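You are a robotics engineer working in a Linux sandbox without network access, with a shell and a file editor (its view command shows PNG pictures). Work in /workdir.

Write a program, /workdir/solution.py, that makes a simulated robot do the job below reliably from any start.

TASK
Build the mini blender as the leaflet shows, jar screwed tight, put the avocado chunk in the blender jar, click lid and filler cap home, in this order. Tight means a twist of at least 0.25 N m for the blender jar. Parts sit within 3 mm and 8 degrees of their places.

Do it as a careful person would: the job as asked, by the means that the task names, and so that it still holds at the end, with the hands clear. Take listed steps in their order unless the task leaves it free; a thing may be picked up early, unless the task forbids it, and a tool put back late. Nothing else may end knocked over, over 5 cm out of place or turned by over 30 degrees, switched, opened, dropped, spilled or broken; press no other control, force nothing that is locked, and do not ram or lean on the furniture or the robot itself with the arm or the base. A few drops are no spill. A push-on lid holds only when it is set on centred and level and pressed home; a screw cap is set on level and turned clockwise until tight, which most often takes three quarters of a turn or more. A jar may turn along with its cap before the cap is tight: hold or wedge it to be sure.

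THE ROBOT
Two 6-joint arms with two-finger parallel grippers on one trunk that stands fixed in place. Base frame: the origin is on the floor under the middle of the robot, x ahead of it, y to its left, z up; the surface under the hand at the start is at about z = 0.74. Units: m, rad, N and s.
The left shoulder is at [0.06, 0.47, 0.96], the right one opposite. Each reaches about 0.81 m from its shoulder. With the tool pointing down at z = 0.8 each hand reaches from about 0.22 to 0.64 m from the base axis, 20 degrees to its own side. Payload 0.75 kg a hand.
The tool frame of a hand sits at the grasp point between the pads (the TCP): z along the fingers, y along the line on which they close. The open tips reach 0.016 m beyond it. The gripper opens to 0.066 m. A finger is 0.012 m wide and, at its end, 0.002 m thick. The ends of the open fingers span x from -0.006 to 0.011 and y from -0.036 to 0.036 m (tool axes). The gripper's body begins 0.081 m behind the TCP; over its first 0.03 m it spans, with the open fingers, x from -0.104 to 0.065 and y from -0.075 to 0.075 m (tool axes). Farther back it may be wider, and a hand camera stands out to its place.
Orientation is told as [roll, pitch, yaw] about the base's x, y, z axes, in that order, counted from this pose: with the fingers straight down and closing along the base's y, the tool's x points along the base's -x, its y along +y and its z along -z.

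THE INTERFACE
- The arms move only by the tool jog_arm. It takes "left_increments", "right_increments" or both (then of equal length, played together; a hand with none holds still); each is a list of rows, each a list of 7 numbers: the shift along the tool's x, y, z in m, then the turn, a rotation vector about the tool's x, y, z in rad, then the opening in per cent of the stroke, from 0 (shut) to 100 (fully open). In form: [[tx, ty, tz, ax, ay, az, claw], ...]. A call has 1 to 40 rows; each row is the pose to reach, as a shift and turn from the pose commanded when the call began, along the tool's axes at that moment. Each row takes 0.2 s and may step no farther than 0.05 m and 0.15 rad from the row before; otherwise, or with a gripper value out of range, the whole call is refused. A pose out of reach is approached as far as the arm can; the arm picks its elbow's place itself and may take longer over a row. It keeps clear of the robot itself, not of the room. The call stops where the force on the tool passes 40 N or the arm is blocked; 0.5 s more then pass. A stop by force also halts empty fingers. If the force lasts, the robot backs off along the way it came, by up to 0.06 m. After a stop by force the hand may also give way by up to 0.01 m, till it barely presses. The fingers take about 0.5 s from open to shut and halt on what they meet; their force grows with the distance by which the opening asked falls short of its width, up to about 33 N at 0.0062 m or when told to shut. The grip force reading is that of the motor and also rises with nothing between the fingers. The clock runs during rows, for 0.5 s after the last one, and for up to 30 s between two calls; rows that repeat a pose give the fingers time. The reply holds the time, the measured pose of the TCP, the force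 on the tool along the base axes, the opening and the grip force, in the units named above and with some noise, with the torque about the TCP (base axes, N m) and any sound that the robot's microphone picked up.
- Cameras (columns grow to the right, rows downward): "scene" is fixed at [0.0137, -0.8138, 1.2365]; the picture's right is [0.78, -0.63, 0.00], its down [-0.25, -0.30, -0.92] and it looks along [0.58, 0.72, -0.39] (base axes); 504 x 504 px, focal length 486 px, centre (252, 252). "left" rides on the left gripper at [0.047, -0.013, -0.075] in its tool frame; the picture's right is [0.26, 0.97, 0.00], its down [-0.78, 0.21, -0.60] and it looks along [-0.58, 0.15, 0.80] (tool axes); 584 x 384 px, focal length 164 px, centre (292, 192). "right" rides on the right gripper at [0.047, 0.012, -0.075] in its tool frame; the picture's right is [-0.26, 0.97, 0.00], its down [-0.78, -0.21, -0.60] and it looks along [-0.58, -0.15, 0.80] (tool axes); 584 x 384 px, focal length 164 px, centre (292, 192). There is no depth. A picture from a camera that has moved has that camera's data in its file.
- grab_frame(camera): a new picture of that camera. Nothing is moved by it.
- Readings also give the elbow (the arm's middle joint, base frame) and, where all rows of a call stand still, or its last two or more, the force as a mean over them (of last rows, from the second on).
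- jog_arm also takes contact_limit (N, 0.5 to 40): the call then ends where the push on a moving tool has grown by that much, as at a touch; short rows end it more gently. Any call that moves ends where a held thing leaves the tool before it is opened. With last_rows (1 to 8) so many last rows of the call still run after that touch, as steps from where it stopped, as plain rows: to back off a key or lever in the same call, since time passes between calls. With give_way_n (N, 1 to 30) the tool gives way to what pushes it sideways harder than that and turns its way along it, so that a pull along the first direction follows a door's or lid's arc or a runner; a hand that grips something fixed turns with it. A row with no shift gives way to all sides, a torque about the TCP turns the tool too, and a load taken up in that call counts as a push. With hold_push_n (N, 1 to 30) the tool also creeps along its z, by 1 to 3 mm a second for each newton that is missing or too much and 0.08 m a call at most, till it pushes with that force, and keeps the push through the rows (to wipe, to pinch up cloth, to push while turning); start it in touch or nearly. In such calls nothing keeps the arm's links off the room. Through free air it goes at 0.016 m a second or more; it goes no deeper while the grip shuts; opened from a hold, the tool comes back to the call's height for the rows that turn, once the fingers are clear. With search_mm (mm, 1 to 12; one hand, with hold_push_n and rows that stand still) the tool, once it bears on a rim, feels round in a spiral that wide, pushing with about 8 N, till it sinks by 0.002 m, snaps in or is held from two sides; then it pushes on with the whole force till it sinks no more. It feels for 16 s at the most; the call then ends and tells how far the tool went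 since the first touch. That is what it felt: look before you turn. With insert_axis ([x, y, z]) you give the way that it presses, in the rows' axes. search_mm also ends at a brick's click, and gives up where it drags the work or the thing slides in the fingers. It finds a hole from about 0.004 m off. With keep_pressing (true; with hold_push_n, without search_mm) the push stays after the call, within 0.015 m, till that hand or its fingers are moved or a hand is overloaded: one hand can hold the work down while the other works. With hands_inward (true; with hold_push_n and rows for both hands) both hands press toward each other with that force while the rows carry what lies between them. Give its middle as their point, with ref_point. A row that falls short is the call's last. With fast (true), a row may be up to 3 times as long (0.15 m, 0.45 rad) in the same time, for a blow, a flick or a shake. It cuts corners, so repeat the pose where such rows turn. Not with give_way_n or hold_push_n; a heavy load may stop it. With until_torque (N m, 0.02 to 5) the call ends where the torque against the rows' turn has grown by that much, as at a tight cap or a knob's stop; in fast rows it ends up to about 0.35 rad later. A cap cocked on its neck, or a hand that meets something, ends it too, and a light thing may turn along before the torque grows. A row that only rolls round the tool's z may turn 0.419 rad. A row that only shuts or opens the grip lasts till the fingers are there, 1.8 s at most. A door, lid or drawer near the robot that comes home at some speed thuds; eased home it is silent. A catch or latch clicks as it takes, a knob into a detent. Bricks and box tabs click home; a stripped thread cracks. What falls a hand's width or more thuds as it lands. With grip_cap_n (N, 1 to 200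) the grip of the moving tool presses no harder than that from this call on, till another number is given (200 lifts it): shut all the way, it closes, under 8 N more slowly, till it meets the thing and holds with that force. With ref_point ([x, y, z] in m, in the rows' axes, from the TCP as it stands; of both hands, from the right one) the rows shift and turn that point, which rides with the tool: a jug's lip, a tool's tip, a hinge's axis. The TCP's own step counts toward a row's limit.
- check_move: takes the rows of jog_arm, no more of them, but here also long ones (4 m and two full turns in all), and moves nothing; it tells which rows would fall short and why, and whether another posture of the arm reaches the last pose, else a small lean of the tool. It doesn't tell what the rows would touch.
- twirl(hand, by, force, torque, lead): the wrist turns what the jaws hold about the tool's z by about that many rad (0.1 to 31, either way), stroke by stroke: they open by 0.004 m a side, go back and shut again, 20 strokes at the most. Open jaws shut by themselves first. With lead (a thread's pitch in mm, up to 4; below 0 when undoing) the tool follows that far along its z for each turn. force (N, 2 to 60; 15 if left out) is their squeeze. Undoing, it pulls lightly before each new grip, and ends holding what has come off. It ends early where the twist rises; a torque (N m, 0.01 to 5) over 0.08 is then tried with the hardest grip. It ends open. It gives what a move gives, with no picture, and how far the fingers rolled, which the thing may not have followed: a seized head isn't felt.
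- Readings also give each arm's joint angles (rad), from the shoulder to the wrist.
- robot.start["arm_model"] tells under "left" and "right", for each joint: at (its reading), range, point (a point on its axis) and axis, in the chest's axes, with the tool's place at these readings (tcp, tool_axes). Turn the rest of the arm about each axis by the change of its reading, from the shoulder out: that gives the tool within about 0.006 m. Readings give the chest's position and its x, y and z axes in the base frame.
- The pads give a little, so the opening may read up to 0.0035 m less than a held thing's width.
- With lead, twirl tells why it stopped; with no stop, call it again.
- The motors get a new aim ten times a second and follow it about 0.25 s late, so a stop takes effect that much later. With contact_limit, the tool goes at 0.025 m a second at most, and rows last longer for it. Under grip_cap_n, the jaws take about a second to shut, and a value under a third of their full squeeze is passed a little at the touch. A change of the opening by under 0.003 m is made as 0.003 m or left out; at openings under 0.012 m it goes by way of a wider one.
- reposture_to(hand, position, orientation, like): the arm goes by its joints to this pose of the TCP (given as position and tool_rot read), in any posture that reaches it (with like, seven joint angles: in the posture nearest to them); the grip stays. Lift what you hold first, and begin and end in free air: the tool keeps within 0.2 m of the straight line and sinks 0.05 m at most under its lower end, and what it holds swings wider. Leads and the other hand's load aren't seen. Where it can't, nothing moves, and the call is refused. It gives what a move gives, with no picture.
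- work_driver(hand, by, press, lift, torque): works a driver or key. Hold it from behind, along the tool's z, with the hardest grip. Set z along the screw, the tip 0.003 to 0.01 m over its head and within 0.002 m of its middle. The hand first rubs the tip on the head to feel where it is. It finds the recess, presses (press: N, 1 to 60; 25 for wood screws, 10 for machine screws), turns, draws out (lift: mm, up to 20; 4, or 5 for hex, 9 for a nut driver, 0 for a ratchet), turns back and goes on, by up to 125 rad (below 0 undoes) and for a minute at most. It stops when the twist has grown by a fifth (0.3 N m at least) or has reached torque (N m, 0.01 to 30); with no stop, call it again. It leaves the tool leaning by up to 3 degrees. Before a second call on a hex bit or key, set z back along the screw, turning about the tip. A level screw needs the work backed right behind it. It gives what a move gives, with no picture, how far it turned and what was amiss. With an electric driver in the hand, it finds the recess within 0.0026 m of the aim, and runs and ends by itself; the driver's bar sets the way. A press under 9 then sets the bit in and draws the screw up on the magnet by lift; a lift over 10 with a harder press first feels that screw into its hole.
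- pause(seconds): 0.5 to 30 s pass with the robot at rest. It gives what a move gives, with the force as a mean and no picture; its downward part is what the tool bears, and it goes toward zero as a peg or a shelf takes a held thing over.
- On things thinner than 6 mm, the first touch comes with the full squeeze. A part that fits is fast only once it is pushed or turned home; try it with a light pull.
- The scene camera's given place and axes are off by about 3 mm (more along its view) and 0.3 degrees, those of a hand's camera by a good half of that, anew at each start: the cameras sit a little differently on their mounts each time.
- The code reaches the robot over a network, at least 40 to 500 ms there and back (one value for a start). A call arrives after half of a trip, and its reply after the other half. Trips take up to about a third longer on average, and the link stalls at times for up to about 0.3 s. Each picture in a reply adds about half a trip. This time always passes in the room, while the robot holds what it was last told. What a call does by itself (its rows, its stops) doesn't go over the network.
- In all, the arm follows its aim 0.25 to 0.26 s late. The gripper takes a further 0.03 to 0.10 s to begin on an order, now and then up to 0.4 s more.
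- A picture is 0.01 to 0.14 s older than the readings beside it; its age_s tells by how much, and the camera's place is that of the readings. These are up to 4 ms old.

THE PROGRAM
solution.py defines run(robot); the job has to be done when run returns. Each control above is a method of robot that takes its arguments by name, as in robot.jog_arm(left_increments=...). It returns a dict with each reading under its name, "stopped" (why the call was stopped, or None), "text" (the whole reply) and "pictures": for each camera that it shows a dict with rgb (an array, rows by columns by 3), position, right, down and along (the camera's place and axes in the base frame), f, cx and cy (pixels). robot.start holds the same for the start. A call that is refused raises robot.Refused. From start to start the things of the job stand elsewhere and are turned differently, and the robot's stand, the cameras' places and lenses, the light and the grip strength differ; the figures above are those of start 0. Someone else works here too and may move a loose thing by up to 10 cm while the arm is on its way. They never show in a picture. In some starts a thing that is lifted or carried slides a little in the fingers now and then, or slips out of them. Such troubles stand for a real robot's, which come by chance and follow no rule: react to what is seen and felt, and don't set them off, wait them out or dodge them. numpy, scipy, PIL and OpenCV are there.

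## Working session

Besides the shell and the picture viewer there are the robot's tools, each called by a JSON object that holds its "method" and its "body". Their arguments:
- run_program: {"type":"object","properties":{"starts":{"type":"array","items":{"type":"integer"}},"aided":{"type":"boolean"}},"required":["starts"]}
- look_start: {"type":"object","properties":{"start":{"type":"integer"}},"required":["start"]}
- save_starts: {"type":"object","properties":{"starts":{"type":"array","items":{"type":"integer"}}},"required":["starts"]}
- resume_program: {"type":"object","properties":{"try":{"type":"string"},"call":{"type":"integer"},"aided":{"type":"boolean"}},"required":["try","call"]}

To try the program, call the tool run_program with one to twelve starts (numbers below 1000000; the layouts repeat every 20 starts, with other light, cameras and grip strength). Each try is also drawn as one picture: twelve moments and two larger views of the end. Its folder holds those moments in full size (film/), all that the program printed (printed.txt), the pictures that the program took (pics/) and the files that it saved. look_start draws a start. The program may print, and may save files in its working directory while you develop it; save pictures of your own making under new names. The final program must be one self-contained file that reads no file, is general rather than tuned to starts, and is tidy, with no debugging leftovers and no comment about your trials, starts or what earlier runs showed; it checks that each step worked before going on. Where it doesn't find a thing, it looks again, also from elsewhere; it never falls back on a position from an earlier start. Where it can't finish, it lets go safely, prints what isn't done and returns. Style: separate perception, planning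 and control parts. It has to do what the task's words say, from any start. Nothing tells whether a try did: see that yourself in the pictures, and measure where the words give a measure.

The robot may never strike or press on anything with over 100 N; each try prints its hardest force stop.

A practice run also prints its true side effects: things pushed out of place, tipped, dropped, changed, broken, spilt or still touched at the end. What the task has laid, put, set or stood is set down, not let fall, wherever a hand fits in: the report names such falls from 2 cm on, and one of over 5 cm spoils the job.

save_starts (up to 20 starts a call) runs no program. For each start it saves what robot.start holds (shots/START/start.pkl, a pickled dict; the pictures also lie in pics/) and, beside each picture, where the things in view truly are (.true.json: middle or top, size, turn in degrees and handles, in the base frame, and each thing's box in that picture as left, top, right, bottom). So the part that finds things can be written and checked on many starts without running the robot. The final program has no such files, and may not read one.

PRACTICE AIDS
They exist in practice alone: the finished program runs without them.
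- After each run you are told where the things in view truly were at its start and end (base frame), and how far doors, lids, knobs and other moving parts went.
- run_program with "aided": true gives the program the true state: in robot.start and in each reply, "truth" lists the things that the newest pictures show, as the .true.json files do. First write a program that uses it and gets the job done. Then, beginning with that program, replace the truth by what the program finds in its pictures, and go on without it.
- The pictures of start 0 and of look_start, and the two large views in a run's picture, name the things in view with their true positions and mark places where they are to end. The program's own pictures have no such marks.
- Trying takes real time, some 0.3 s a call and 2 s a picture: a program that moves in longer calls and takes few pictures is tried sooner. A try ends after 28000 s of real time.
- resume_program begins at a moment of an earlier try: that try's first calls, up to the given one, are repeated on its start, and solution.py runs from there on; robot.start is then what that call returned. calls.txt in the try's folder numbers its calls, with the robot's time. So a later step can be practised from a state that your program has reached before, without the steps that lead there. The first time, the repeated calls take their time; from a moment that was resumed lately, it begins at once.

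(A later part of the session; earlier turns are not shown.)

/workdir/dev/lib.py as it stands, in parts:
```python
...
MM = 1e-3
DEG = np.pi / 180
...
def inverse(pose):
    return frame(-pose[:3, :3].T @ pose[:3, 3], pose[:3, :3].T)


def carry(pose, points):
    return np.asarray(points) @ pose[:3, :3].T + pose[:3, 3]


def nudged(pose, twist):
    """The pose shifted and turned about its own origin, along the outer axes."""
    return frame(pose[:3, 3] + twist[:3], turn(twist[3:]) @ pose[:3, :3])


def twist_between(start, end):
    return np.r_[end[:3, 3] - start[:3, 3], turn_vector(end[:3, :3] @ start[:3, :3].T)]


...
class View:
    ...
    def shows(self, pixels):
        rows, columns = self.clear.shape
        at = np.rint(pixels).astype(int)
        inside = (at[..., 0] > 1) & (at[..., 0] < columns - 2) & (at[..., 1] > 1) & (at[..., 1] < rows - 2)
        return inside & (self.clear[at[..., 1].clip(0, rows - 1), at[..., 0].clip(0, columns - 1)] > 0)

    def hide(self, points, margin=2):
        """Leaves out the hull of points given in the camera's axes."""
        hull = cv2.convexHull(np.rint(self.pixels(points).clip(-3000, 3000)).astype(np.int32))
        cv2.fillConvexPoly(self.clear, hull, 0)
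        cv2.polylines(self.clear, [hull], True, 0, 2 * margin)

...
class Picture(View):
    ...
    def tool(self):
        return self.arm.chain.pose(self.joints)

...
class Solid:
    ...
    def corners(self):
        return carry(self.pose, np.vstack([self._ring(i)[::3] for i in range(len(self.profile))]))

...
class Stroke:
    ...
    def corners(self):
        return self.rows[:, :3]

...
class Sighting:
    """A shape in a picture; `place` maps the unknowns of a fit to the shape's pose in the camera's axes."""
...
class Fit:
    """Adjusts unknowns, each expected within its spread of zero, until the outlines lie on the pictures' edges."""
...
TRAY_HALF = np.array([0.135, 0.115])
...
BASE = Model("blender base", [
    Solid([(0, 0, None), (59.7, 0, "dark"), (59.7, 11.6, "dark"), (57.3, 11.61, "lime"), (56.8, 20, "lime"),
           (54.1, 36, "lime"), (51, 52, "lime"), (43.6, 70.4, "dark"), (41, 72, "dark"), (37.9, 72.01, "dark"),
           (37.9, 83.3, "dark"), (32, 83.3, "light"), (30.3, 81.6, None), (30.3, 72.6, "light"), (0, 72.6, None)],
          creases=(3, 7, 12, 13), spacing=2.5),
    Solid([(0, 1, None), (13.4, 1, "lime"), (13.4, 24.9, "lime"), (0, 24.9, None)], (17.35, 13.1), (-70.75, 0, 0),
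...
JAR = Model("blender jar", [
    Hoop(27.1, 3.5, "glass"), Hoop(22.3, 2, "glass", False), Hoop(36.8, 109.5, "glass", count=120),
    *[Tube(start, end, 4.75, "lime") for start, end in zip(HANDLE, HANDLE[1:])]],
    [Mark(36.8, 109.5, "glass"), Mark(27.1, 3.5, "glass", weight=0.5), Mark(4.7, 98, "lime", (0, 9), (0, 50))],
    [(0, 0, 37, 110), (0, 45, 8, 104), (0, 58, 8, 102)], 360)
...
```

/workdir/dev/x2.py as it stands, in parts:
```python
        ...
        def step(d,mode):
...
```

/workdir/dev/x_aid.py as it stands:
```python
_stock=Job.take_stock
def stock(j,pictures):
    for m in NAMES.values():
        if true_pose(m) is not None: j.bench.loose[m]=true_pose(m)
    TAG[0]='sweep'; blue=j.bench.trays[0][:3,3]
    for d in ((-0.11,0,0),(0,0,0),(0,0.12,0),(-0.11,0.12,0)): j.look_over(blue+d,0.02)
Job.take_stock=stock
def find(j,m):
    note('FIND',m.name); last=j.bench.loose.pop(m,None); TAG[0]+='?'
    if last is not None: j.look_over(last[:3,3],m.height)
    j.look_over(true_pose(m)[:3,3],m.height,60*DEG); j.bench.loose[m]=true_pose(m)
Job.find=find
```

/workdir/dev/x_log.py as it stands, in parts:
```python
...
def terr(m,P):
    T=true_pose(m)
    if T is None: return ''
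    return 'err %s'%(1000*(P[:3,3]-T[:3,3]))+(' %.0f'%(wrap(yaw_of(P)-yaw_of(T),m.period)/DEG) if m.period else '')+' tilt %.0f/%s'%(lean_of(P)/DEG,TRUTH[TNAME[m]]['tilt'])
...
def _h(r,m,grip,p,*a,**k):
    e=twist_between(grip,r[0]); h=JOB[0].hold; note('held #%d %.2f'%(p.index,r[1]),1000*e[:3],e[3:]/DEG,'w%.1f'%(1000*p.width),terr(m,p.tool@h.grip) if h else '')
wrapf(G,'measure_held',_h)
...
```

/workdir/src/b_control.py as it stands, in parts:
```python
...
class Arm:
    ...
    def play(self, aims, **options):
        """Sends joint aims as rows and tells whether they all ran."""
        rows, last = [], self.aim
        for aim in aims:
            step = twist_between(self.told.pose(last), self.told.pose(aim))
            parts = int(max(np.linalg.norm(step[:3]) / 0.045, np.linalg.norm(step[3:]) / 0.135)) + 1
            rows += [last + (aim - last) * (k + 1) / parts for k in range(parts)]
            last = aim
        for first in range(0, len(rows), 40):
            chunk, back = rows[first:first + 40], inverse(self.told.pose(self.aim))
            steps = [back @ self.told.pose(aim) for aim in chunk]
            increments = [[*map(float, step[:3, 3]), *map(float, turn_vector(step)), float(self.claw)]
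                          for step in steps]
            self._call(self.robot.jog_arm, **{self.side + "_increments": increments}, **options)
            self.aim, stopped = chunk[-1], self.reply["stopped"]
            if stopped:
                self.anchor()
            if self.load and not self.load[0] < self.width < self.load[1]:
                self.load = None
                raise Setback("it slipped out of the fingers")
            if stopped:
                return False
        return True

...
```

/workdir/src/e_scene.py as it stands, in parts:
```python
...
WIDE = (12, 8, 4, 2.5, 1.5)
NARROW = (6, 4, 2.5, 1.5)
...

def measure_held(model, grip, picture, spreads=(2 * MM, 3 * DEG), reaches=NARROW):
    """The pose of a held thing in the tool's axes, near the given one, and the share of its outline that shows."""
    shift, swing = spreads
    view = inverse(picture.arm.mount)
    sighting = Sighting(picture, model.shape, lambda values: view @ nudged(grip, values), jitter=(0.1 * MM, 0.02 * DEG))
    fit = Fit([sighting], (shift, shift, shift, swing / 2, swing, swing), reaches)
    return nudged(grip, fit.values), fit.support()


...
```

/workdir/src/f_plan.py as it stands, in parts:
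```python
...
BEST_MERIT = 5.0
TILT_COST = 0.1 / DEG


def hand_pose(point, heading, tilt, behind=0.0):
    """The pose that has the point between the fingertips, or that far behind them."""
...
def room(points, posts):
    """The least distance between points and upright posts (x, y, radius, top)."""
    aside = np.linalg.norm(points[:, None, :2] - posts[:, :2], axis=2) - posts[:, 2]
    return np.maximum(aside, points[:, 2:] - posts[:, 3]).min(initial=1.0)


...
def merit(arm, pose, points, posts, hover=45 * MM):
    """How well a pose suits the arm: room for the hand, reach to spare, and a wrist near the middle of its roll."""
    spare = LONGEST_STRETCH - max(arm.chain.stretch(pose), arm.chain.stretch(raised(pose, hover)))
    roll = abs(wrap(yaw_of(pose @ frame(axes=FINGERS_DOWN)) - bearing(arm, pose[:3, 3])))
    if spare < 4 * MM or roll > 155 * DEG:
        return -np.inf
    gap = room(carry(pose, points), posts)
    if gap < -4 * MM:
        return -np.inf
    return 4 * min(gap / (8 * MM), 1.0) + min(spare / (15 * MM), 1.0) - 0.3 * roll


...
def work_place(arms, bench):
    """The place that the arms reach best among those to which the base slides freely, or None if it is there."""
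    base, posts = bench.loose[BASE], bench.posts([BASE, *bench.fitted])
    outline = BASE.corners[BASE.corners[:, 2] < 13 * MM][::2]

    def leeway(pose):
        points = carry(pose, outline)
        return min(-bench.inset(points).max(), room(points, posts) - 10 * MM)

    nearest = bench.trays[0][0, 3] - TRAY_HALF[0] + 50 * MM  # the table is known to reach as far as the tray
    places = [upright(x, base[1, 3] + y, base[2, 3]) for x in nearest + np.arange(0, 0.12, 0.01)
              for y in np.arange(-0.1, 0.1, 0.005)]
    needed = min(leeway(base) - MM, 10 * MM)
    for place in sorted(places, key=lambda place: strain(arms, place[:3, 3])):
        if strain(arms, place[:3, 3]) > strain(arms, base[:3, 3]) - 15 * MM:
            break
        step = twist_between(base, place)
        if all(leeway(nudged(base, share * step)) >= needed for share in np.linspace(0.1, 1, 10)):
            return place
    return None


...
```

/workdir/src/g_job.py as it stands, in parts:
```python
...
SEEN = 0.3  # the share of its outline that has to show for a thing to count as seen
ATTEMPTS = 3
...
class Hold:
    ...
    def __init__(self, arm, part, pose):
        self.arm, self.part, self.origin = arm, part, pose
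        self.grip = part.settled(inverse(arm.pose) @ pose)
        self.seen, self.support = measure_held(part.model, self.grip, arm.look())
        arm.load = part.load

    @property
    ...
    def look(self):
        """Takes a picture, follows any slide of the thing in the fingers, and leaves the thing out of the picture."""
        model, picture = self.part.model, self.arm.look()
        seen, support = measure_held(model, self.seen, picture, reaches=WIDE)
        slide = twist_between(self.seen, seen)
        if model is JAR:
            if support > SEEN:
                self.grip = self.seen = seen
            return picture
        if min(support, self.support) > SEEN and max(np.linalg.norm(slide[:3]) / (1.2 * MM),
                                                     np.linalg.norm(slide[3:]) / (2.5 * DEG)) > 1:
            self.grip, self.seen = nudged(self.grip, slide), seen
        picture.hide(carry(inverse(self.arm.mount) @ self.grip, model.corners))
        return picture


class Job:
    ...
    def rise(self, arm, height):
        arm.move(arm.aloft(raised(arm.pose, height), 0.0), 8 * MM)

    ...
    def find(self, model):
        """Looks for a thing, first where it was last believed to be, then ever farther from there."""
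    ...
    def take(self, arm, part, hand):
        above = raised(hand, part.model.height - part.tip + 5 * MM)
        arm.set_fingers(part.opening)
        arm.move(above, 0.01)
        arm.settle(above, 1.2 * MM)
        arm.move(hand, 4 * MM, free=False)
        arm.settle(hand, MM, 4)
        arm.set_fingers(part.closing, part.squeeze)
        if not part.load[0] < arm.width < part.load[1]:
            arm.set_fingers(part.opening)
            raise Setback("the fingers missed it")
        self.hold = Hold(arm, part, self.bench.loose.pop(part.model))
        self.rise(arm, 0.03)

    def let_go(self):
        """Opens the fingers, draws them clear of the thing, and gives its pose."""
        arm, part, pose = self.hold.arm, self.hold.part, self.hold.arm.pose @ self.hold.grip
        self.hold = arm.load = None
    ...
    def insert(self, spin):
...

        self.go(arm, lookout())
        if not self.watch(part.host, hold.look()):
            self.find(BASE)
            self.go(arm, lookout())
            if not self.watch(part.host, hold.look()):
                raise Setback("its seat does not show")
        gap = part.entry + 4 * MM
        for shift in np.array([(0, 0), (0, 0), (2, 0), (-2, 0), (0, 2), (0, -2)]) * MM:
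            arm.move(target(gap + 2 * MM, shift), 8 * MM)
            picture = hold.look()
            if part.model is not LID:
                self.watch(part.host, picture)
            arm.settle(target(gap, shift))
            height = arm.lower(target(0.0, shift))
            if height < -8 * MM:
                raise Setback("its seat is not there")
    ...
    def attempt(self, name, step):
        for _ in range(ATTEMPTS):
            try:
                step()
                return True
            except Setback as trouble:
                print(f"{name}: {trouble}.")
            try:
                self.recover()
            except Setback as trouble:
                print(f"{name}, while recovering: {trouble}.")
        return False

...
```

View /tmp/a.png

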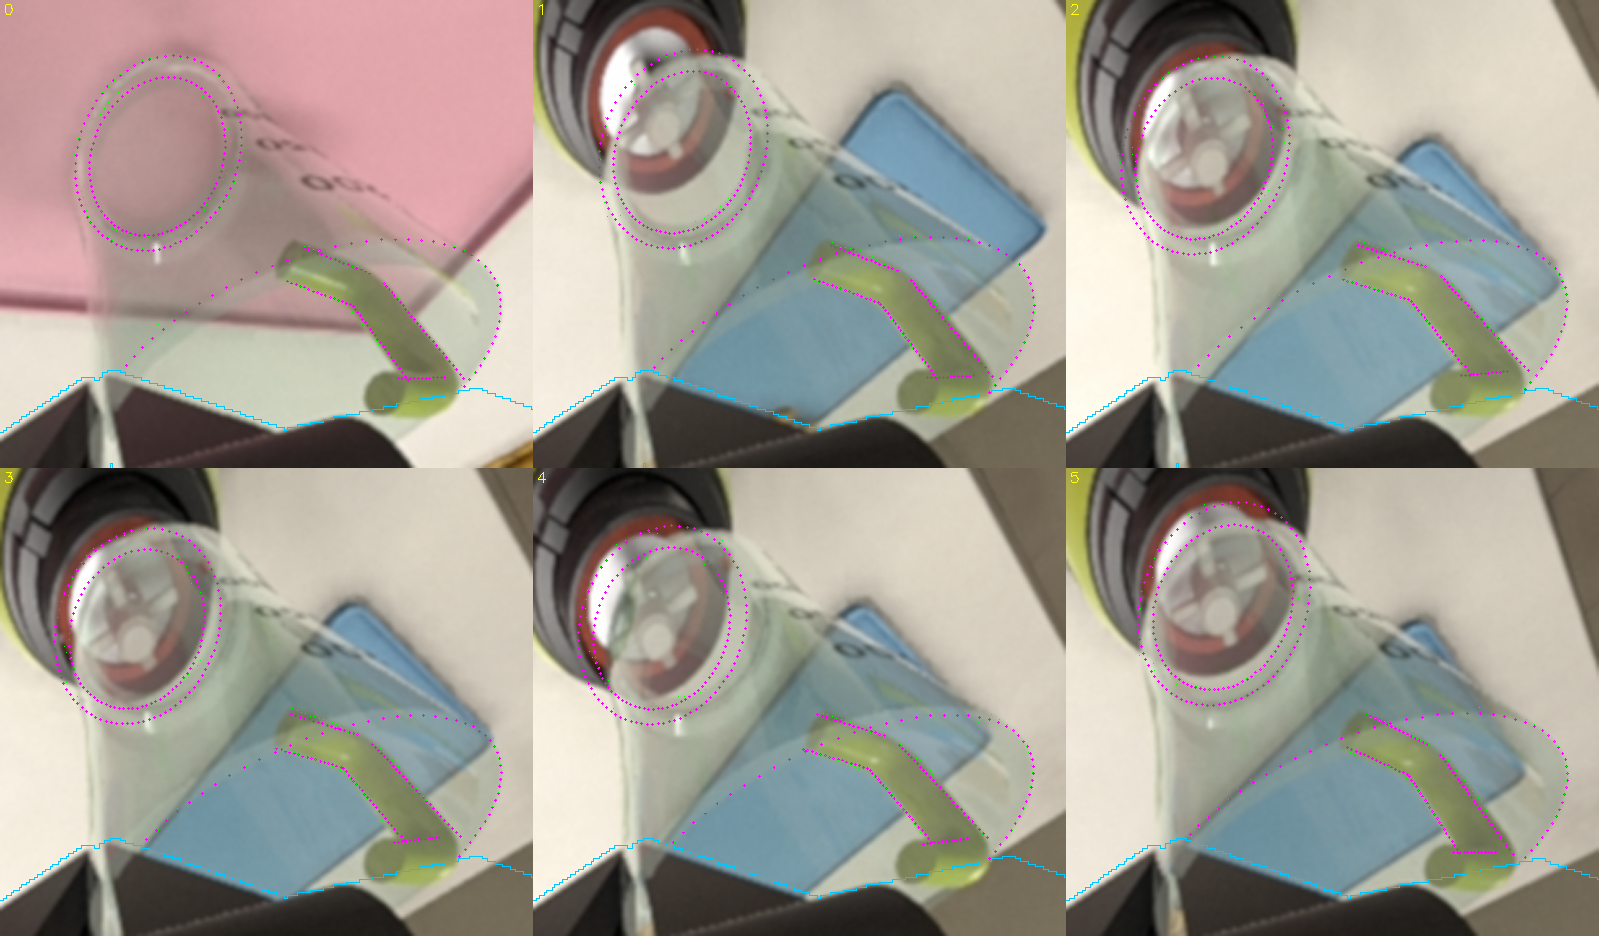

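```bash
cd /workdir && python3 - <<'E'
def sub(p,a,b):
    s=open(p).read(); assert s.count(a)==1,(p,a,s.count(a)); open(p,'w').write(s.replace(a,b))
sub('src/b_control.py','''            self.aim, stopped = chunk[-1], self.reply["stopped"]
''','''            self.aim, stopped = chunk[-1], self.reply["stopped"] or "out of reach" in self.reply["text"]
''')
sub('src/f_plan.py','''TILT_COST = 0.1 / DEG
''','''TILT_COST = 0.1 / DEG
RAIL_X = 0.165  # a low hand has to keep ahead of the robot's own frame
NEAREST_BASE_X = RAIL_X + 0.203
''')
sub('src/f_plan.py','''    gap = room(carry(pose, points), posts)
    if gap < -4 * MM:
''','''    points = carry(pose, points)
    gap = room(points, posts)
    if gap < -4 * MM or points[:, 0].min() < RAIL_X:
''')
sub('src/f_plan.py','''    nearest = bench.trays[0][0, 3] - TRAY_HALF[0] + 50 * MM  # the table is known to reach as far as the tray
''','''    nearest = max(bench.trays[0][0, 3] - TRAY_HALF[0] + 50 * MM, NEAREST_BASE_X)  # the table reaches as far as the tray
''')
sub('src/e_scene.py','''def measure_held(model, grip, picture, spreads=(2 * MM, 3 * DEG), reaches=NARROW):
    """The pose of a held thing in the tool's axes, near the given one, and the share of its outline that shows."""
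    shift, swing = spreads
    view = inverse(picture.arm.mount)
    sighting = Sighting(picture, model.shape, lambda values: view @ nudged(grip, values), jitter=(0.1 * MM, 0.02 * DEG))
    fit = Fit([sighting], (shift, shift, shift, swing / 2, swing, swing), reaches)
''','''GRASP_PLAY = (2 * MM, 2 * MM, 2 * MM, 1.5 * DEG, 3 * DEG, 3 * DEG)
SLIDE_PLAY = (2 * MM, 0.2 * MM, 2 * MM, 0.2 * DEG, 3 * DEG, 1.5 * DEG)


def measure_held(shape, grip, picture, spreads=GRASP_PLAY, reaches=NARROW):
    """The pose of a held shape in the tool's axes, near the given one, and the share of its outline that shows."""
    view = inverse(picture.arm.mount)
    sighting = Sighting(picture, shape, lambda values: view @ nudged(grip, values), jitter=(0.1 * MM, 0.02 * DEG))
    fit = Fit([sighting], spreads, reaches)
''')
sub('src/g_job.py','''        self.seen, self.support = measure_held(part.model, self.grip, arm.look())
        arm.load = part.load
''','''        self.shape = [solid for solid in part.model.shape if solid.opaque]
        self.seen, self.support = measure_held(self.shape, self.grip, arm.look())
        arm.load = part.load

    def measure(self):
        """Takes the thing's pose in the hand from a picture alone."""
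        picture = self.arm.look()
        grip, support = measure_held(self.part.model.shape, self.grip, picture)
        if support > SEEN:
            self.grip = grip
        self.seen, self.support = measure_held(self.shape, self.grip, picture, SLIDE_PLAY)
''')
sub('src/g_job.py','''        seen, support = measure_held(model, self.seen, picture, reaches=WIDE)
        slide = twist_between(self.seen, seen)
        if model is JAR:
            if support > SEEN:
                self.grip = self.seen = seen
            return picture
''','''        seen, support = measure_held(self.shape, self.seen, picture, SLIDE_PLAY, WIDE)
        slide = twist_between(self.seen, seen)
''')
sub('src/g_job.py','''        picture.hide(carry(inverse(self.arm.mount) @ self.grip, model.corners))
''','''        for solid in self.shape:
            picture.hide(carry(inverse(self.arm.mount) @ self.grip, solid.corners()))
''')
sub('src/g_job.py','''        model, picture = self.part.model, self.arm.look()
''','''        picture = self.arm.look()
''')
sub('src/g_job.py','''        self.rise(arm, 0.03)

    def let_go''','''        self.rise(arm, 0.03)
        if part.model is JAR:
            self.hold.measure()

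    def let_go''')
sub('src/g_job.py','''        for shift in np.array([(0, 0), (0, 0), (2, 0), (-2, 0), (0, 2), (0, -2)]) * MM:''','''        for shift in np.array([(0, 0), (1.5, 0), (-1.5, 0), (0, 1.5), (0, -1.5), (0, 0)]) * MM:''')
sub('src/g_job.py','''        for _ in range(ATTEMPTS):
            try:
                step()''','''        for _ in range(ATTEMPTS):
            try:
                if self.bench.trays and BASE not in self.bench.loose:
                    self.find(BASE)
                step()''')
sub('dev/x_log.py',"terr(m,p.tool@h.grip) if h else '')","terr(h.part.model,p.tool@h.grip) if h else '')")
E
python3 dev/build.py dev/x_log.py dev/x_aid.py
```

```text
(no output)
```

{"method": "run_program", "body": {"starts": [1,2,4,6,7,9], "aided": true}}

```text
start 1: the program ran to its end; ended at 732 s after 481 calls; force stops 8, the hardest at 49 N; side effects: none; picture: runs/027_start1/film.png
truly, at the start (base frame, m): jar collar middle [0.4, 0.197, 0.762], turned -30.0 degrees; spindle plate middle [0.495, 0.302, 0.758], turned -70.0 degrees; sealing ring middle [0.487, 0.195, 0.748], turned -90.0 degrees; drive coupling middle [0.32, 0.187, 0.751], turned -90.0 degrees; speed knob middle [0.459, 0.397, 0.748], turned -89.0 degrees; blunt beater middle [0.305, 0.282, 0.752], turned 125.0 degrees; blender jar middle [0.471, -0.231, 0.799], turned -92.0 degrees; avocado chunk middle [0.34, -0.139, 0.757], turned 113.0 degrees; blender jar top [0.47, -0.246, 0.759], turned 88.0 degrees; jar lid middle [0.375, -0.247, 0.755], turned -92.0 degrees; filler cap middle [0.295, -0.254, 0.754], turned -92.0 degrees; pink drying tray middle [0.397, -0.198, 0.746], turned -92.0 degrees; mini blender base middle [0.445, 0.022, 0.782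], turned -90.0 degrees; blue drying tray middle [0.405, 0.247, 0.747], turned -90.0 degrees
truly, at the end (base frame, m): jar collar middle [0.361, -0.01, 0.829], turned -88.0 degrees; spindle plate middle [0.36, -0.01, 0.84], turned -96.0 degrees; sealing ring middle [0.36, -0.01, 0.835], turned -110.0 degrees; speed knob middle [0.282, -0.013, 0.774], turned -89.0 degrees; blunt beater middle [0.36, -0.01, 0.853], turned 117.0 degrees; blender jar middle [0.355, 0.004, 0.898], turned -68.0 degrees; avocado chunk middle [0.34, -0.139, 0.757], turned 113.0 degrees; blender jar top [0.361, -0.01, 0.858], turned 112.0 degrees; jar lid middle [0.375, -0.247, 0.755], turned -92.0 degrees; filler cap middle [0.295, -0.254, 0.754], turned -92.0 degrees; blue drying tray middle [0.412, 0.242, 0.747], turned -89.0 degrees; hair towel middle [0.602, -0.461, 0.761], its own corners [[0.678, -0.385, 0.743], [0.61, -0.442, 0.743], [0.463, -0.407, 0.778], [0.566, -0.584, 0.746]], 28% lying open; brush cushion middle [0.483, -0.697, 0.746], turned -5.0 degrees; pink drying tray middle [0.397, -0.198, 0.746], turned -92.0 degrees; yellow t-shirt middle [0.622, 0.282, 0.771], its own corners (two of the hem, then the upper outer ends) [[0.701, 0.287, 0.741], [0.629, 0.279, 0.741], [0.573, 0.381, 0.741], [0.677, 0.206, 0.741]], the middle of its top edge [0.539, 0.302, 0.746], 21% lying open; brush frame middle [0.623, -0.697, 0.744], turned 2.0 degrees
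[329] Fit the beater: it does not go in.
[363] Fit the beater: the fingers missed it.
[473] Fit the blender jar: it slipped out of the fingers.
[476] Fit the blender jar: no arm can both take it and fit it.
[478] Fit the blender jar: no arm can both take it and fit it.
[481] Not done: Fit the blender jar; Screw the jar tight; Put the avocado chunk in; Fit the jar lid; Fit the filler cap.

start 2: the program ran to its end; ended at 1553 s after 790 calls; force stops 0; side effects: none; picture: runs/027_start2/film.png
truly, at the start (base frame, m): jar collar middle [0.4, 0.097, 0.762], turned -30.0 degrees; spindle plate middle [0.495, 0.202, 0.758], turned -70.0 degrees; sealing ring middle [0.487, 0.095, 0.748], turned -90.0 degrees; drive coupling middle [0.32, 0.087, 0.751], turned -90.0 degrees; speed knob middle [0.357, 0.296, 0.748], turned 0.0 degrees; blunt beater middle [0.378, 0.223, 0.753], turned -179.0 degrees; blender jar middle [0.457, -0.323, 0.799], turned -96.0 degrees; avocado chunk middle [0.332, -0.224, 0.757], turned 109.0 degrees; blender jar top [0.455, -0.338, 0.759], turned 84.0 degrees; jar lid middle [0.36, -0.334, 0.755], turned -96.0 degrees; filler cap middle [0.28, -0.336, 0.754], turned -96.0 degrees; mini blender base middle [0.445, -0.078, 0.782], turned -90.0 degrees; blue drying tray middle [0.405, 0.147, 0.747], turned -90.0 degrees; pink drying tray middle [0.385, -0.286, 0.746], turned -96.0 degrees
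truly, at the end (base frame, m): jar collar middle [0.344, -0.032, 0.829], turned -94.0 degrees; spindle plate middle [0.344, -0.033, 0.84], turned -99.0 degrees; sealing ring middle [0.344, -0.033, 0.835], turned -104.0 degrees; speed knob middle [0.265, -0.028, 0.774], turned -93.0 degrees; blunt beater middle [0.344, -0.033, 0.853], turned 166.0 degrees; blender jar middle [0.359, -0.032, 0.893], turned -178.0 degrees; avocado chunk middle [0.332, -0.224, 0.757], turned 109.0 degrees; blender jar top [0.344, -0.032, 0.853], turned 2.0 degrees; jar lid middle [0.36, -0.334, 0.755], turned -96.0 degrees; filler cap middle [0.28, -0.336, 0.754], turned -96.0 degrees; pink drying tray middle [0.385, -0.286, 0.746], turned -96.0 degrees; hair towel middle [0.602, -0.561, 0.761], its own corners [[0.678, -0.485, 0.743], [0.61, -0.542, 0.743], [0.463, -0.507, 0.778], [0.566, -0.684, 0.746]], 28% lying open; blue drying tray middle [0.416, 0.183, 0.747], turned -95.0 degrees; brush cushion middle [0.483, -0.797, 0.746], turned -5.0 degrees
[489] Screw the jar tight: it does not get tight.
[635] Screw the jar tight: it does not get tight.
[786] Screw the jar tight: it does not get tight.
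[790] Not done: Screw the jar tight; Put the avocado chunk in; Fit the jar lid; Fit the filler cap.

start 4: the program ran to its end; ended at 895 s after 508 calls; force stops 0; side effects: none; picture: runs/027_start4/film.png
truly, at the start (base frame, m): jar collar middle [0.4, 0.147, 0.762], turned -30.0 degrees; spindle plate middle [0.495, 0.252, 0.758], turned -70.0 degrees; sealing ring middle [0.487, 0.145, 0.748], turned -90.0 degrees; drive coupling middle [0.32, 0.137, 0.751], turned -90.0 degrees; speed knob middle [0.406, 0.264, 0.753], turned -17.0 degrees; blunt beater middle [0.322, 0.199, 0.752], turned -174.0 degrees; blender jar middle [0.448, -0.262, 0.799], turned -92.0 degrees; avocado chunk middle [0.317, -0.17, 0.757], turned 113.0 degrees; blender jar top [0.447, -0.277, 0.759], turned 88.0 degrees; jar lid middle [0.352, -0.278, 0.755], turned -92.0 degrees; filler cap middle [0.272, -0.285, 0.754], turned -92.0 degrees; mini blender base middle [0.445, -0.028, 0.782], turned -90.0 degrees; blue drying tray middle [0.405, 0.197, 0.747], turned -90.0 degrees; pink drying tray middle [0.374, -0.229, 0.746], turned -92.0 degrees; yellow t-shirt middle [0.621, 0.233, 0.771], its own corners (two of the hem, then the upper outer ends) [[0.701, 0.237, 0.741], [0.629, 0.229, 0.741], [0.573, 0.331, 0.741], [0.677, 0.156, 0.741]], the middle of its top edge [0.538, 0.256, 0.746], 21% lying open
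truly, at the end (base frame, m): jar collar middle [0.315, 0.046, 0.84], turned 150.0 degrees; drive coupling middle [0.378, 0.055, 0.819], turned 56.0 degrees; speed knob middle [0.443, 0.01, 0.774], turned 55.0 degrees; blunt beater middle [0.3, 0.033, 0.828], turned -87.0 degrees; blender jar middle [0.275, 0.021, 0.796], turned -89.0 degrees; avocado chunk middle [0.317, -0.17, 0.757], turned 113.0 degrees; blender jar top [0.3, 0.033, 0.828], turned 91.0 degrees; jar lid middle [0.352, -0.278, 0.755], turned -92.0 degrees; filler cap middle [0.272, -0.285, 0.754], turned -92.0 degrees; pink drying tray middle [0.374, -0.229, 0.746], turned -92.0 degrees; blue drying tray middle [0.417, 0.23, 0.747], turned -93.0 degrees; hair towel middle [0.602, -0.511, 0.761], its own corners [[0.678, -0.435, 0.743], [0.61, -0.492, 0.743], [0.463, -0.457, 0.778], [0.566, -0.634, 0.746]], 28% lying open; brush cushion middle [0.483, -0.747, 0.746], turned -5.0 degrees; yellow t-shirt middle [0.625, 0.238, 0.771], its own corners (two of the hem, then the upper outer ends) [[0.703, 0.235, 0.741], [0.63, 0.233, 0.741], [0.585, 0.339, 0.741], [0.676, 0.155, 0.741]], the middle of its top edge [0.552, 0.281, 0.746], 20% lying open
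[479] Screw the jar tight: the fingers find no hold in the jar.
[492] Screw the jar tight: the jar is not where it was.
[503] Screw the jar tight: the jar is not where it was.
[508] Not done: Screw the jar tight; Put the avocado chunk in; Fit the jar lid; Fit the filler cap.

start 6: the program ran to its end; ended at 663 s after 411 calls; force stops 0; side effects: none; picture: runs/027_start6/film.png
truly, at the start (base frame, m): jar collar middle [0.4, 0.297, 0.762], turned -30.0 degrees; spindle plate middle [0.495, 0.402, 0.758], turned -70.0 degrees; sealing ring middle [0.487, 0.295, 0.748], turned -90.0 degrees; drive coupling middle [0.32, 0.287, 0.751], turned -90.0 degrees; speed knob middle [0.298, 0.377, 0.752], turned -98.0 degrees; blunt beater middle [0.281, 0.502, 0.748], turned -153.0 degrees; blender jar middle [0.455, -0.109, 0.799], turned -93.0 degrees; avocado chunk middle [0.325, -0.016, 0.757], turned 112.0 degrees; blender jar top [0.454, -0.124, 0.759], turned 87.0 degrees; jar lid middle [0.359, -0.124, 0.755], turned -93.0 degrees; filler cap middle [0.279, -0.13, 0.754], turned -93.0 degrees; pink drying tray middle [0.382, -0.076, 0.746], turned -93.0 degrees; mini blender base middle [0.445, 0.122, 0.782], turned -90.0 degrees; blue drying tray middle [0.405, 0.347, 0.747], turned -90.0 degrees; yellow t-shirt middle [0.621, 0.383, 0.771], its own corners (two of the hem, then the upper outer ends) [[0.701, 0.387, 0.741], [0.629, 0.379, 0.741], [0.573, 0.481, 0.741], [0.677, 0.306, 0.741]], the middle of its top edge [0.538, 0.406, 0.746], 21% lying open
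truly, at the end (base frame, m): jar collar middle [0.361, 0.111, 0.829], turned -91.0 degrees; spindle plate middle [0.326, 0.49, 0.76], turned -87.0 degrees; sealing ring middle [0.342, 0.49, 0.742], turned -132.0 degrees; speed knob middle [0.282, 0.111, 0.774], turned -91.0 degrees; blunt beater middle [0.342, 0.491, 0.749], turned 3.0 degrees; blender jar middle [0.455, -0.109, 0.799], turned -93.0 degrees; avocado chunk middle [0.325, -0.016, 0.757], turned 112.0 degrees; blender jar top [0.454, -0.124, 0.759], turned 87.0 degrees; jar lid middle [0.359, -0.124, 0.755], turned -93.0 degrees; filler cap middle [0.279, -0.13, 0.754], turned -93.0 degrees; blue drying tray middle [0.405, 0.347, 0.747], turned -90.0 degrees; brush cushion middle [0.484, -0.597, 0.746], turned -5.0 degrees; yellow t-shirt middle [0.621, 0.383, 0.771], its own corners (two of the hem, then the upper outer ends) [[0.701, 0.387, 0.741], [0.629, 0.379, 0.741], [0.573, 0.481, 0.741], [0.677, 0.306, 0.741]], the middle of its top edge [0.538, 0.406, 0.746], 21% lying open; hair towel middle [0.602, -0.361, 0.761], its own corners [[0.678, -0.285, 0.743], [0.61, -0.342, 0.743], [0.463, -0.307, 0.778], [0.566, -0.484, 0.746]], 28% lying open; brush frame middle [0.624, -0.596, 0.744], turned 2.0 degrees; brush back middle [0.491, -0.788, 0.755], turned -90.0 degrees
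[203] Fit the spindle plate: it slipped out of the fingers.
[361] Fit the beater: it does not go in.
[364] Setting down the beater: it slipped out of the fingers.
[391] Fit the beater: the fingers missed it.
[407] Fit the beater: the fingers missed it.
[411] Not done: Fit the beater; Fit the blender jar; Screw the jar tight; Put the avocado chunk in; Fit the jar lid; Fit the filler cap.

start 7: the program ran to its end; ended at 605 s after 371 calls; force stops 0; side effects: none; picture: runs/027_start7/film.png
truly, at the start (base frame, m): jar collar middle [0.4, 0.097, 0.762], turned -30.0 degrees; spindle plate middle [0.495, 0.202, 0.758], turned -70.0 degrees; sealing ring middle [0.487, 0.095, 0.748], turned -90.0 degrees; drive coupling middle [0.32, 0.087, 0.751], turned -90.0 degrees; speed knob middle [0.334, 0.243, 0.752], turned -11.0 degrees; blunt beater middle [0.27, 0.292, 0.748], turned 162.0 degrees; blender jar middle [0.482, -0.32, 0.799], turned -82.0 degrees; avocado chunk middle [0.336, -0.254, 0.757], turned 123.0 degrees; blender jar top [0.484, -0.335, 0.759], turned 98.0 degrees; jar lid middle [0.391, -0.354, 0.755], turned -82.0 degrees; filler cap middle [0.313, -0.375, 0.754], turned -82.0 degrees; pink drying tray middle [0.403, -0.301, 0.746], turned -82.0 degrees; blue drying tray middle [0.405, 0.147, 0.747], turned -90.0 degrees; mini blender base middle [0.445, -0.078, 0.782], turned -90.0 degrees
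truly, at the end (base frame, m): jar collar middle [0.407, 0.087, 0.762], turned -29.0 degrees; spindle plate middle [0.501, 0.193, 0.758], turned -70.0 degrees; sealing ring middle [0.495, 0.086, 0.748], turned -89.0 degrees; drive coupling middle [0.366, -0.041, 0.819], turned -94.0 degrees; speed knob middle [0.287, -0.035, 0.774], turned -102.0 degrees; blunt beater middle [0.27, 0.292, 0.748], turned 162.0 degrees; blender jar middle [0.424, -0.25, 0.799], turned -84.0 degrees; avocado chunk middle [0.336, -0.254, 0.757], turned 123.0 degrees; blender jar top [0.426, -0.265, 0.759], turned 96.0 degrees; jar lid middle [0.391, -0.354, 0.755], turned -82.0 degrees; filler cap middle [0.313, -0.375, 0.754], turned -82.0 degrees; pink drying tray middle [0.403, -0.301, 0.746], turned -82.0 degrees; hair towel middle [0.602, -0.561, 0.761], its own corners [[0.678, -0.485, 0.743], [0.61, -0.542, 0.743], [0.463, -0.507, 0.778], [0.566, -0.684, 0.746]], 28% lying open; blue drying tray middle [0.412, 0.137, 0.747], turned -89.0 degrees; brush cushion middle [0.483, -0.797, 0.746], turned -5.0 degrees
[192] Fit the speed knob: it does not go in.
[299] Fit the jar collar: the jar collar is not where it seems to be.
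[333] Fit the jar collar: the jar collar is not where it seems to be.
[367] Fit the jar collar: the jar collar is not where it seems to be.
[371] Not done: Fit the jar collar; Fit the spindle plate; Fit the sealing ring; Fit the beater; Fit the blender jar; Screw the jar tight; Put the avocado chunk in; Fit the jar lid; Fit the filler cap.

start 9: the program ran to its end; ended at 688 s after 484 calls; force stops 1, the hardest at 40 N; side effects: none; picture: runs/027_start9/film.png
truly, at the start (base frame, m): jar collar middle [0.4, 0.197, 0.762], turned -30.0 degrees; spindle plate middle [0.495, 0.302, 0.758], turned -70.0 degrees; sealing ring middle [0.487, 0.195, 0.748], turned -90.0 degrees; drive coupling middle [0.32, 0.187, 0.751], turned -90.0 degrees; speed knob middle [0.288, 0.293, 0.752], turned -84.0 degrees; blunt beater middle [0.362, 0.386, 0.748], turned 93.0 degrees; blender jar middle [0.457, -0.214, 0.799], turned -84.0 degrees; avocado chunk middle [0.314, -0.141, 0.757], turned 121.0 degrees; blender jar top [0.458, -0.229, 0.759], turned 96.0 degrees; jar lid middle [0.364, -0.243, 0.755], turned -84.0 degrees; filler cap middle [0.286, -0.261, 0.754], turned -84.0 degrees; pink drying tray middle [0.379, -0.191, 0.746], turned -84.0 degrees; mini blender base middle [0.445, 0.022, 0.782], turned -90.0 degrees; blue drying tray middle [0.405, 0.247, 0.747], turned -90.0 degrees; yellow t-shirt middle [0.621, 0.283, 0.771], its own corners (two of the hem, then the upper outer ends) [[0.701, 0.287, 0.741], [0.629, 0.279, 0.741], [0.573, 0.381, 0.741], [0.677, 0.206, 0.741]], the middle of its top edge [0.538, 0.306, 0.746], 21% lying open
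truly, at the end (base frame, m): jar collar middle [0.376, 0.007, 0.829], turned -86.0 degrees; spindle plate middle [0.372, 0.389, 0.753], turned -57.0 degrees; sealing ring middle [0.373, 0.394, 0.749], turned -71.0 degrees; speed knob middle [0.297, 0.002, 0.774], turned -87.0 degrees; blunt beater middle [0.371, 0.384, 0.77], turned 97.0 degrees; blender jar middle [0.457, -0.214, 0.799], turned -84.0 degrees; avocado chunk middle [0.314, -0.141, 0.757], turned 121.0 degrees; blender jar top [0.458, -0.229, 0.759], turned 96.0 degrees; jar lid middle [0.364, -0.243, 0.755], turned -84.0 degrees; filler cap middle [0.286, -0.261, 0.754], turned -84.0 degrees; blue drying tray middle [0.407, 0.245, 0.747], turned -90.0 degrees; hair towel middle [0.602, -0.461, 0.761], its own corners [[0.678, -0.385, 0.743], [0.61, -0.442, 0.743], [0.463, -0.407, 0.778], [0.566, -0.584, 0.746]], 28% lying open; pink drying tray middle [0.379, -0.191, 0.746], turned -84.0 degrees; yellow t-shirt middle [0.622, 0.283, 0.771], its own corners (two of the hem, then the upper outer ends) [[0.701, 0.287, 0.741], [0.629, 0.279, 0.741], [0.573, 0.381, 0.741], [0.677, 0.206, 0.741]], the middle of its top edge [0.544, 0.304, 0.744], 21% lying open; brush frame middle [0.623, -0.697, 0.744], turned 2.0 degrees
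[130] Fit the drive coupling: it does not go in.
[427] Fit the beater: it does not go in.
[453] Fit the beater: the fingers missed it.
[480] Fit the beater: the fingers missed it.
[484] Not done: Fit the beater; Fit the blender jar; Screw the jar tight; Put the avocado chunk in; Fit the jar lid; Fit the filler cap.
```

```bash
cd /workdir; cat > dev/n.sh <<'E'
#!/bin/bash
# n.sh RUN FROM TO [grep -v pattern]
awk -v a=$2 -v b=$3 '{n=substr($1,2)+0} n>=a&&n<=b' runs/$1/notes.txt | grep -v "${4:-XXXX}" | sed 's/  */ /g; s/\[ /[/g' | cut -c1-135
E
chmod +x dev/n.sh; echo "--1"; dev/n.sh 027_start1 47 110 "press\|held"; echo "--2";  dev/n.sh 027_start2 47 80 "press\|held"; echo "--7"; dev/n.sh 027_start7 47 130 "press\|held"
```

```text
--1
[47] ===== Fit the drive coupling t=133
[47] place [368. -11.9 740. ] from [469. 18.1 740. ]
[51] see #20 blender base 0.82 [-1.4 -0.6 0.6] err [-1.4 -0.6 0.6] -1 tilt 0/0
[51] place [368. -12.5 740.6] from [467.6 17.5 740.6]
[62] haul err [-8.8 -3.3 -0.4]
[66] stack #21 blender base 0.82 0.82 [2.8 3.2 0.5] on [0. 0. 0.] err [-2.3 0.3 1.1] -1 tilt 0/0
[66] plan left tilt 0 roll 0 room 13 [345.]
[70] see #22 drive coupling 0.98 [-0.1 0. 0.2] err [-0.1 0. 0.2] tilt 0/0
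[80] stack #24 blender base 0.76 0.76 [-0.7 0.1 0.2] on [0. 0. 0.] err [-3. 0.4 1.2] -1 tilt 0/0
[82] stack #25 blender base 0.76 0.76 [-0.2 -0. 0.1] on [0. 0. 0.] err [-3.2 0.4 1.3] -1 tilt 0/0
[88] unsettled [-0.3 -0.5 -0. ]
[93] lower [0.9 -1. 3. ] F12 w26.4
[105] lower [1. -1. 3.6] F11 w18.3
[107] heard: snap
--2
[47] ===== Fit the drive coupling t=139
[47] place [368. -37.4 740. ] from [466.4 -77.4 740. ]
[52] see #20 blender base 0.80 [1.5 0. 0.4] err [1.5 0. 0.4] -0 tilt 0/0
[52] place [368. -37.4 740.4] from [468. -77.4 740.4]
[67] haul err [-7.3 2.6 -0.1]
[71] stack #21 blender base 0.81 0.81 [3.3 -3.5 0.2] on [0. 0. 0.] err [1.6 -0.2 0.6] 0 tilt 0/0
[71] plan left tilt 6 roll 0 room 13 [0.]
[76] see #22 drive coupling 0.98 [0.4 -0.9 0.2] err [0.4 -0.9 0.2] tilt 0/0
--7
[47] ===== Fit the drive coupling t=132
[47] place [368. -40.2 740. ] from [463.1 -80.2 740. ]
[52] see #20 blender base 0.81 [-0.8 -2. 0.8] err [-0.8 -2. 0.8] -0 tilt 0/0
[52] place [368. -42.2 740.8] from [462.3 -82.2 740.8]
[64] haul err [-9.4 3.5 0.4]
[68] stack #21 blender base 0.79 0.79 [3.8 -7.2 0.7] on [0. 0. 0.] err [-0.6 -2. 1.4] -1 tilt 0/0
[68] plan left tilt 9 roll 0 room 14 [0.]
[73] see #22 drive coupling 0.98 [-0.3 -0.5 0.1] err [-0.3 -0.5 0.1] tilt 0/0
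[83] stack #24 blender base 0.76 0.76 [-1.5 1.8 0.7] on [0. 0. 0.] err [-2.1 -0.1 2.1] -0 tilt 0/0
[85] stack #25 blender base 0.77 0.77 [0.2 -0.3 0.2] on [0. 0. 0.] err [-1.9 -0.4 2.3] -1 tilt 0/0
[94] lower [0.6 -0.5 4.7] F11 w26.2
[98] heard: snap
[108] lower [0.6 -1.5 0.3] F14 w18.1
[115] stack #26 drive coupling 0.72 0.49 [0. 0.1 0. ] on [0.2 -0.4 72.3] err [-1.7 0.3 2.7] tilt 0/1
[115] ===== Fit the speed knob t=234
[115] plan left tilt 0 roll 100 room 31 [0.]
[118] see #27 speed knob 0.85 [1.1 1.3 -0.4] err [1.1 1.3 -0.4] 0 tilt 0/0
[125] unsettled [0.6 -0.8 4.6]
[126] MOVED jar collar [0.401, 0.096, 0.762] -> [0.409, 0.091, 0.762] yaw -30.0 -30.0 tilt 0
[126] MOVED spindle plate [0.496, 0.201, 0.758] -> [0.503, 0.197, 0.758] yaw -70.0 -70.0 tilt 0
[126] MOVED sealing ring [0.488, 0.094, 0.747] -> [0.496, 0.089, 0.748] yaw -90.0 -90.0 tilt 0
```

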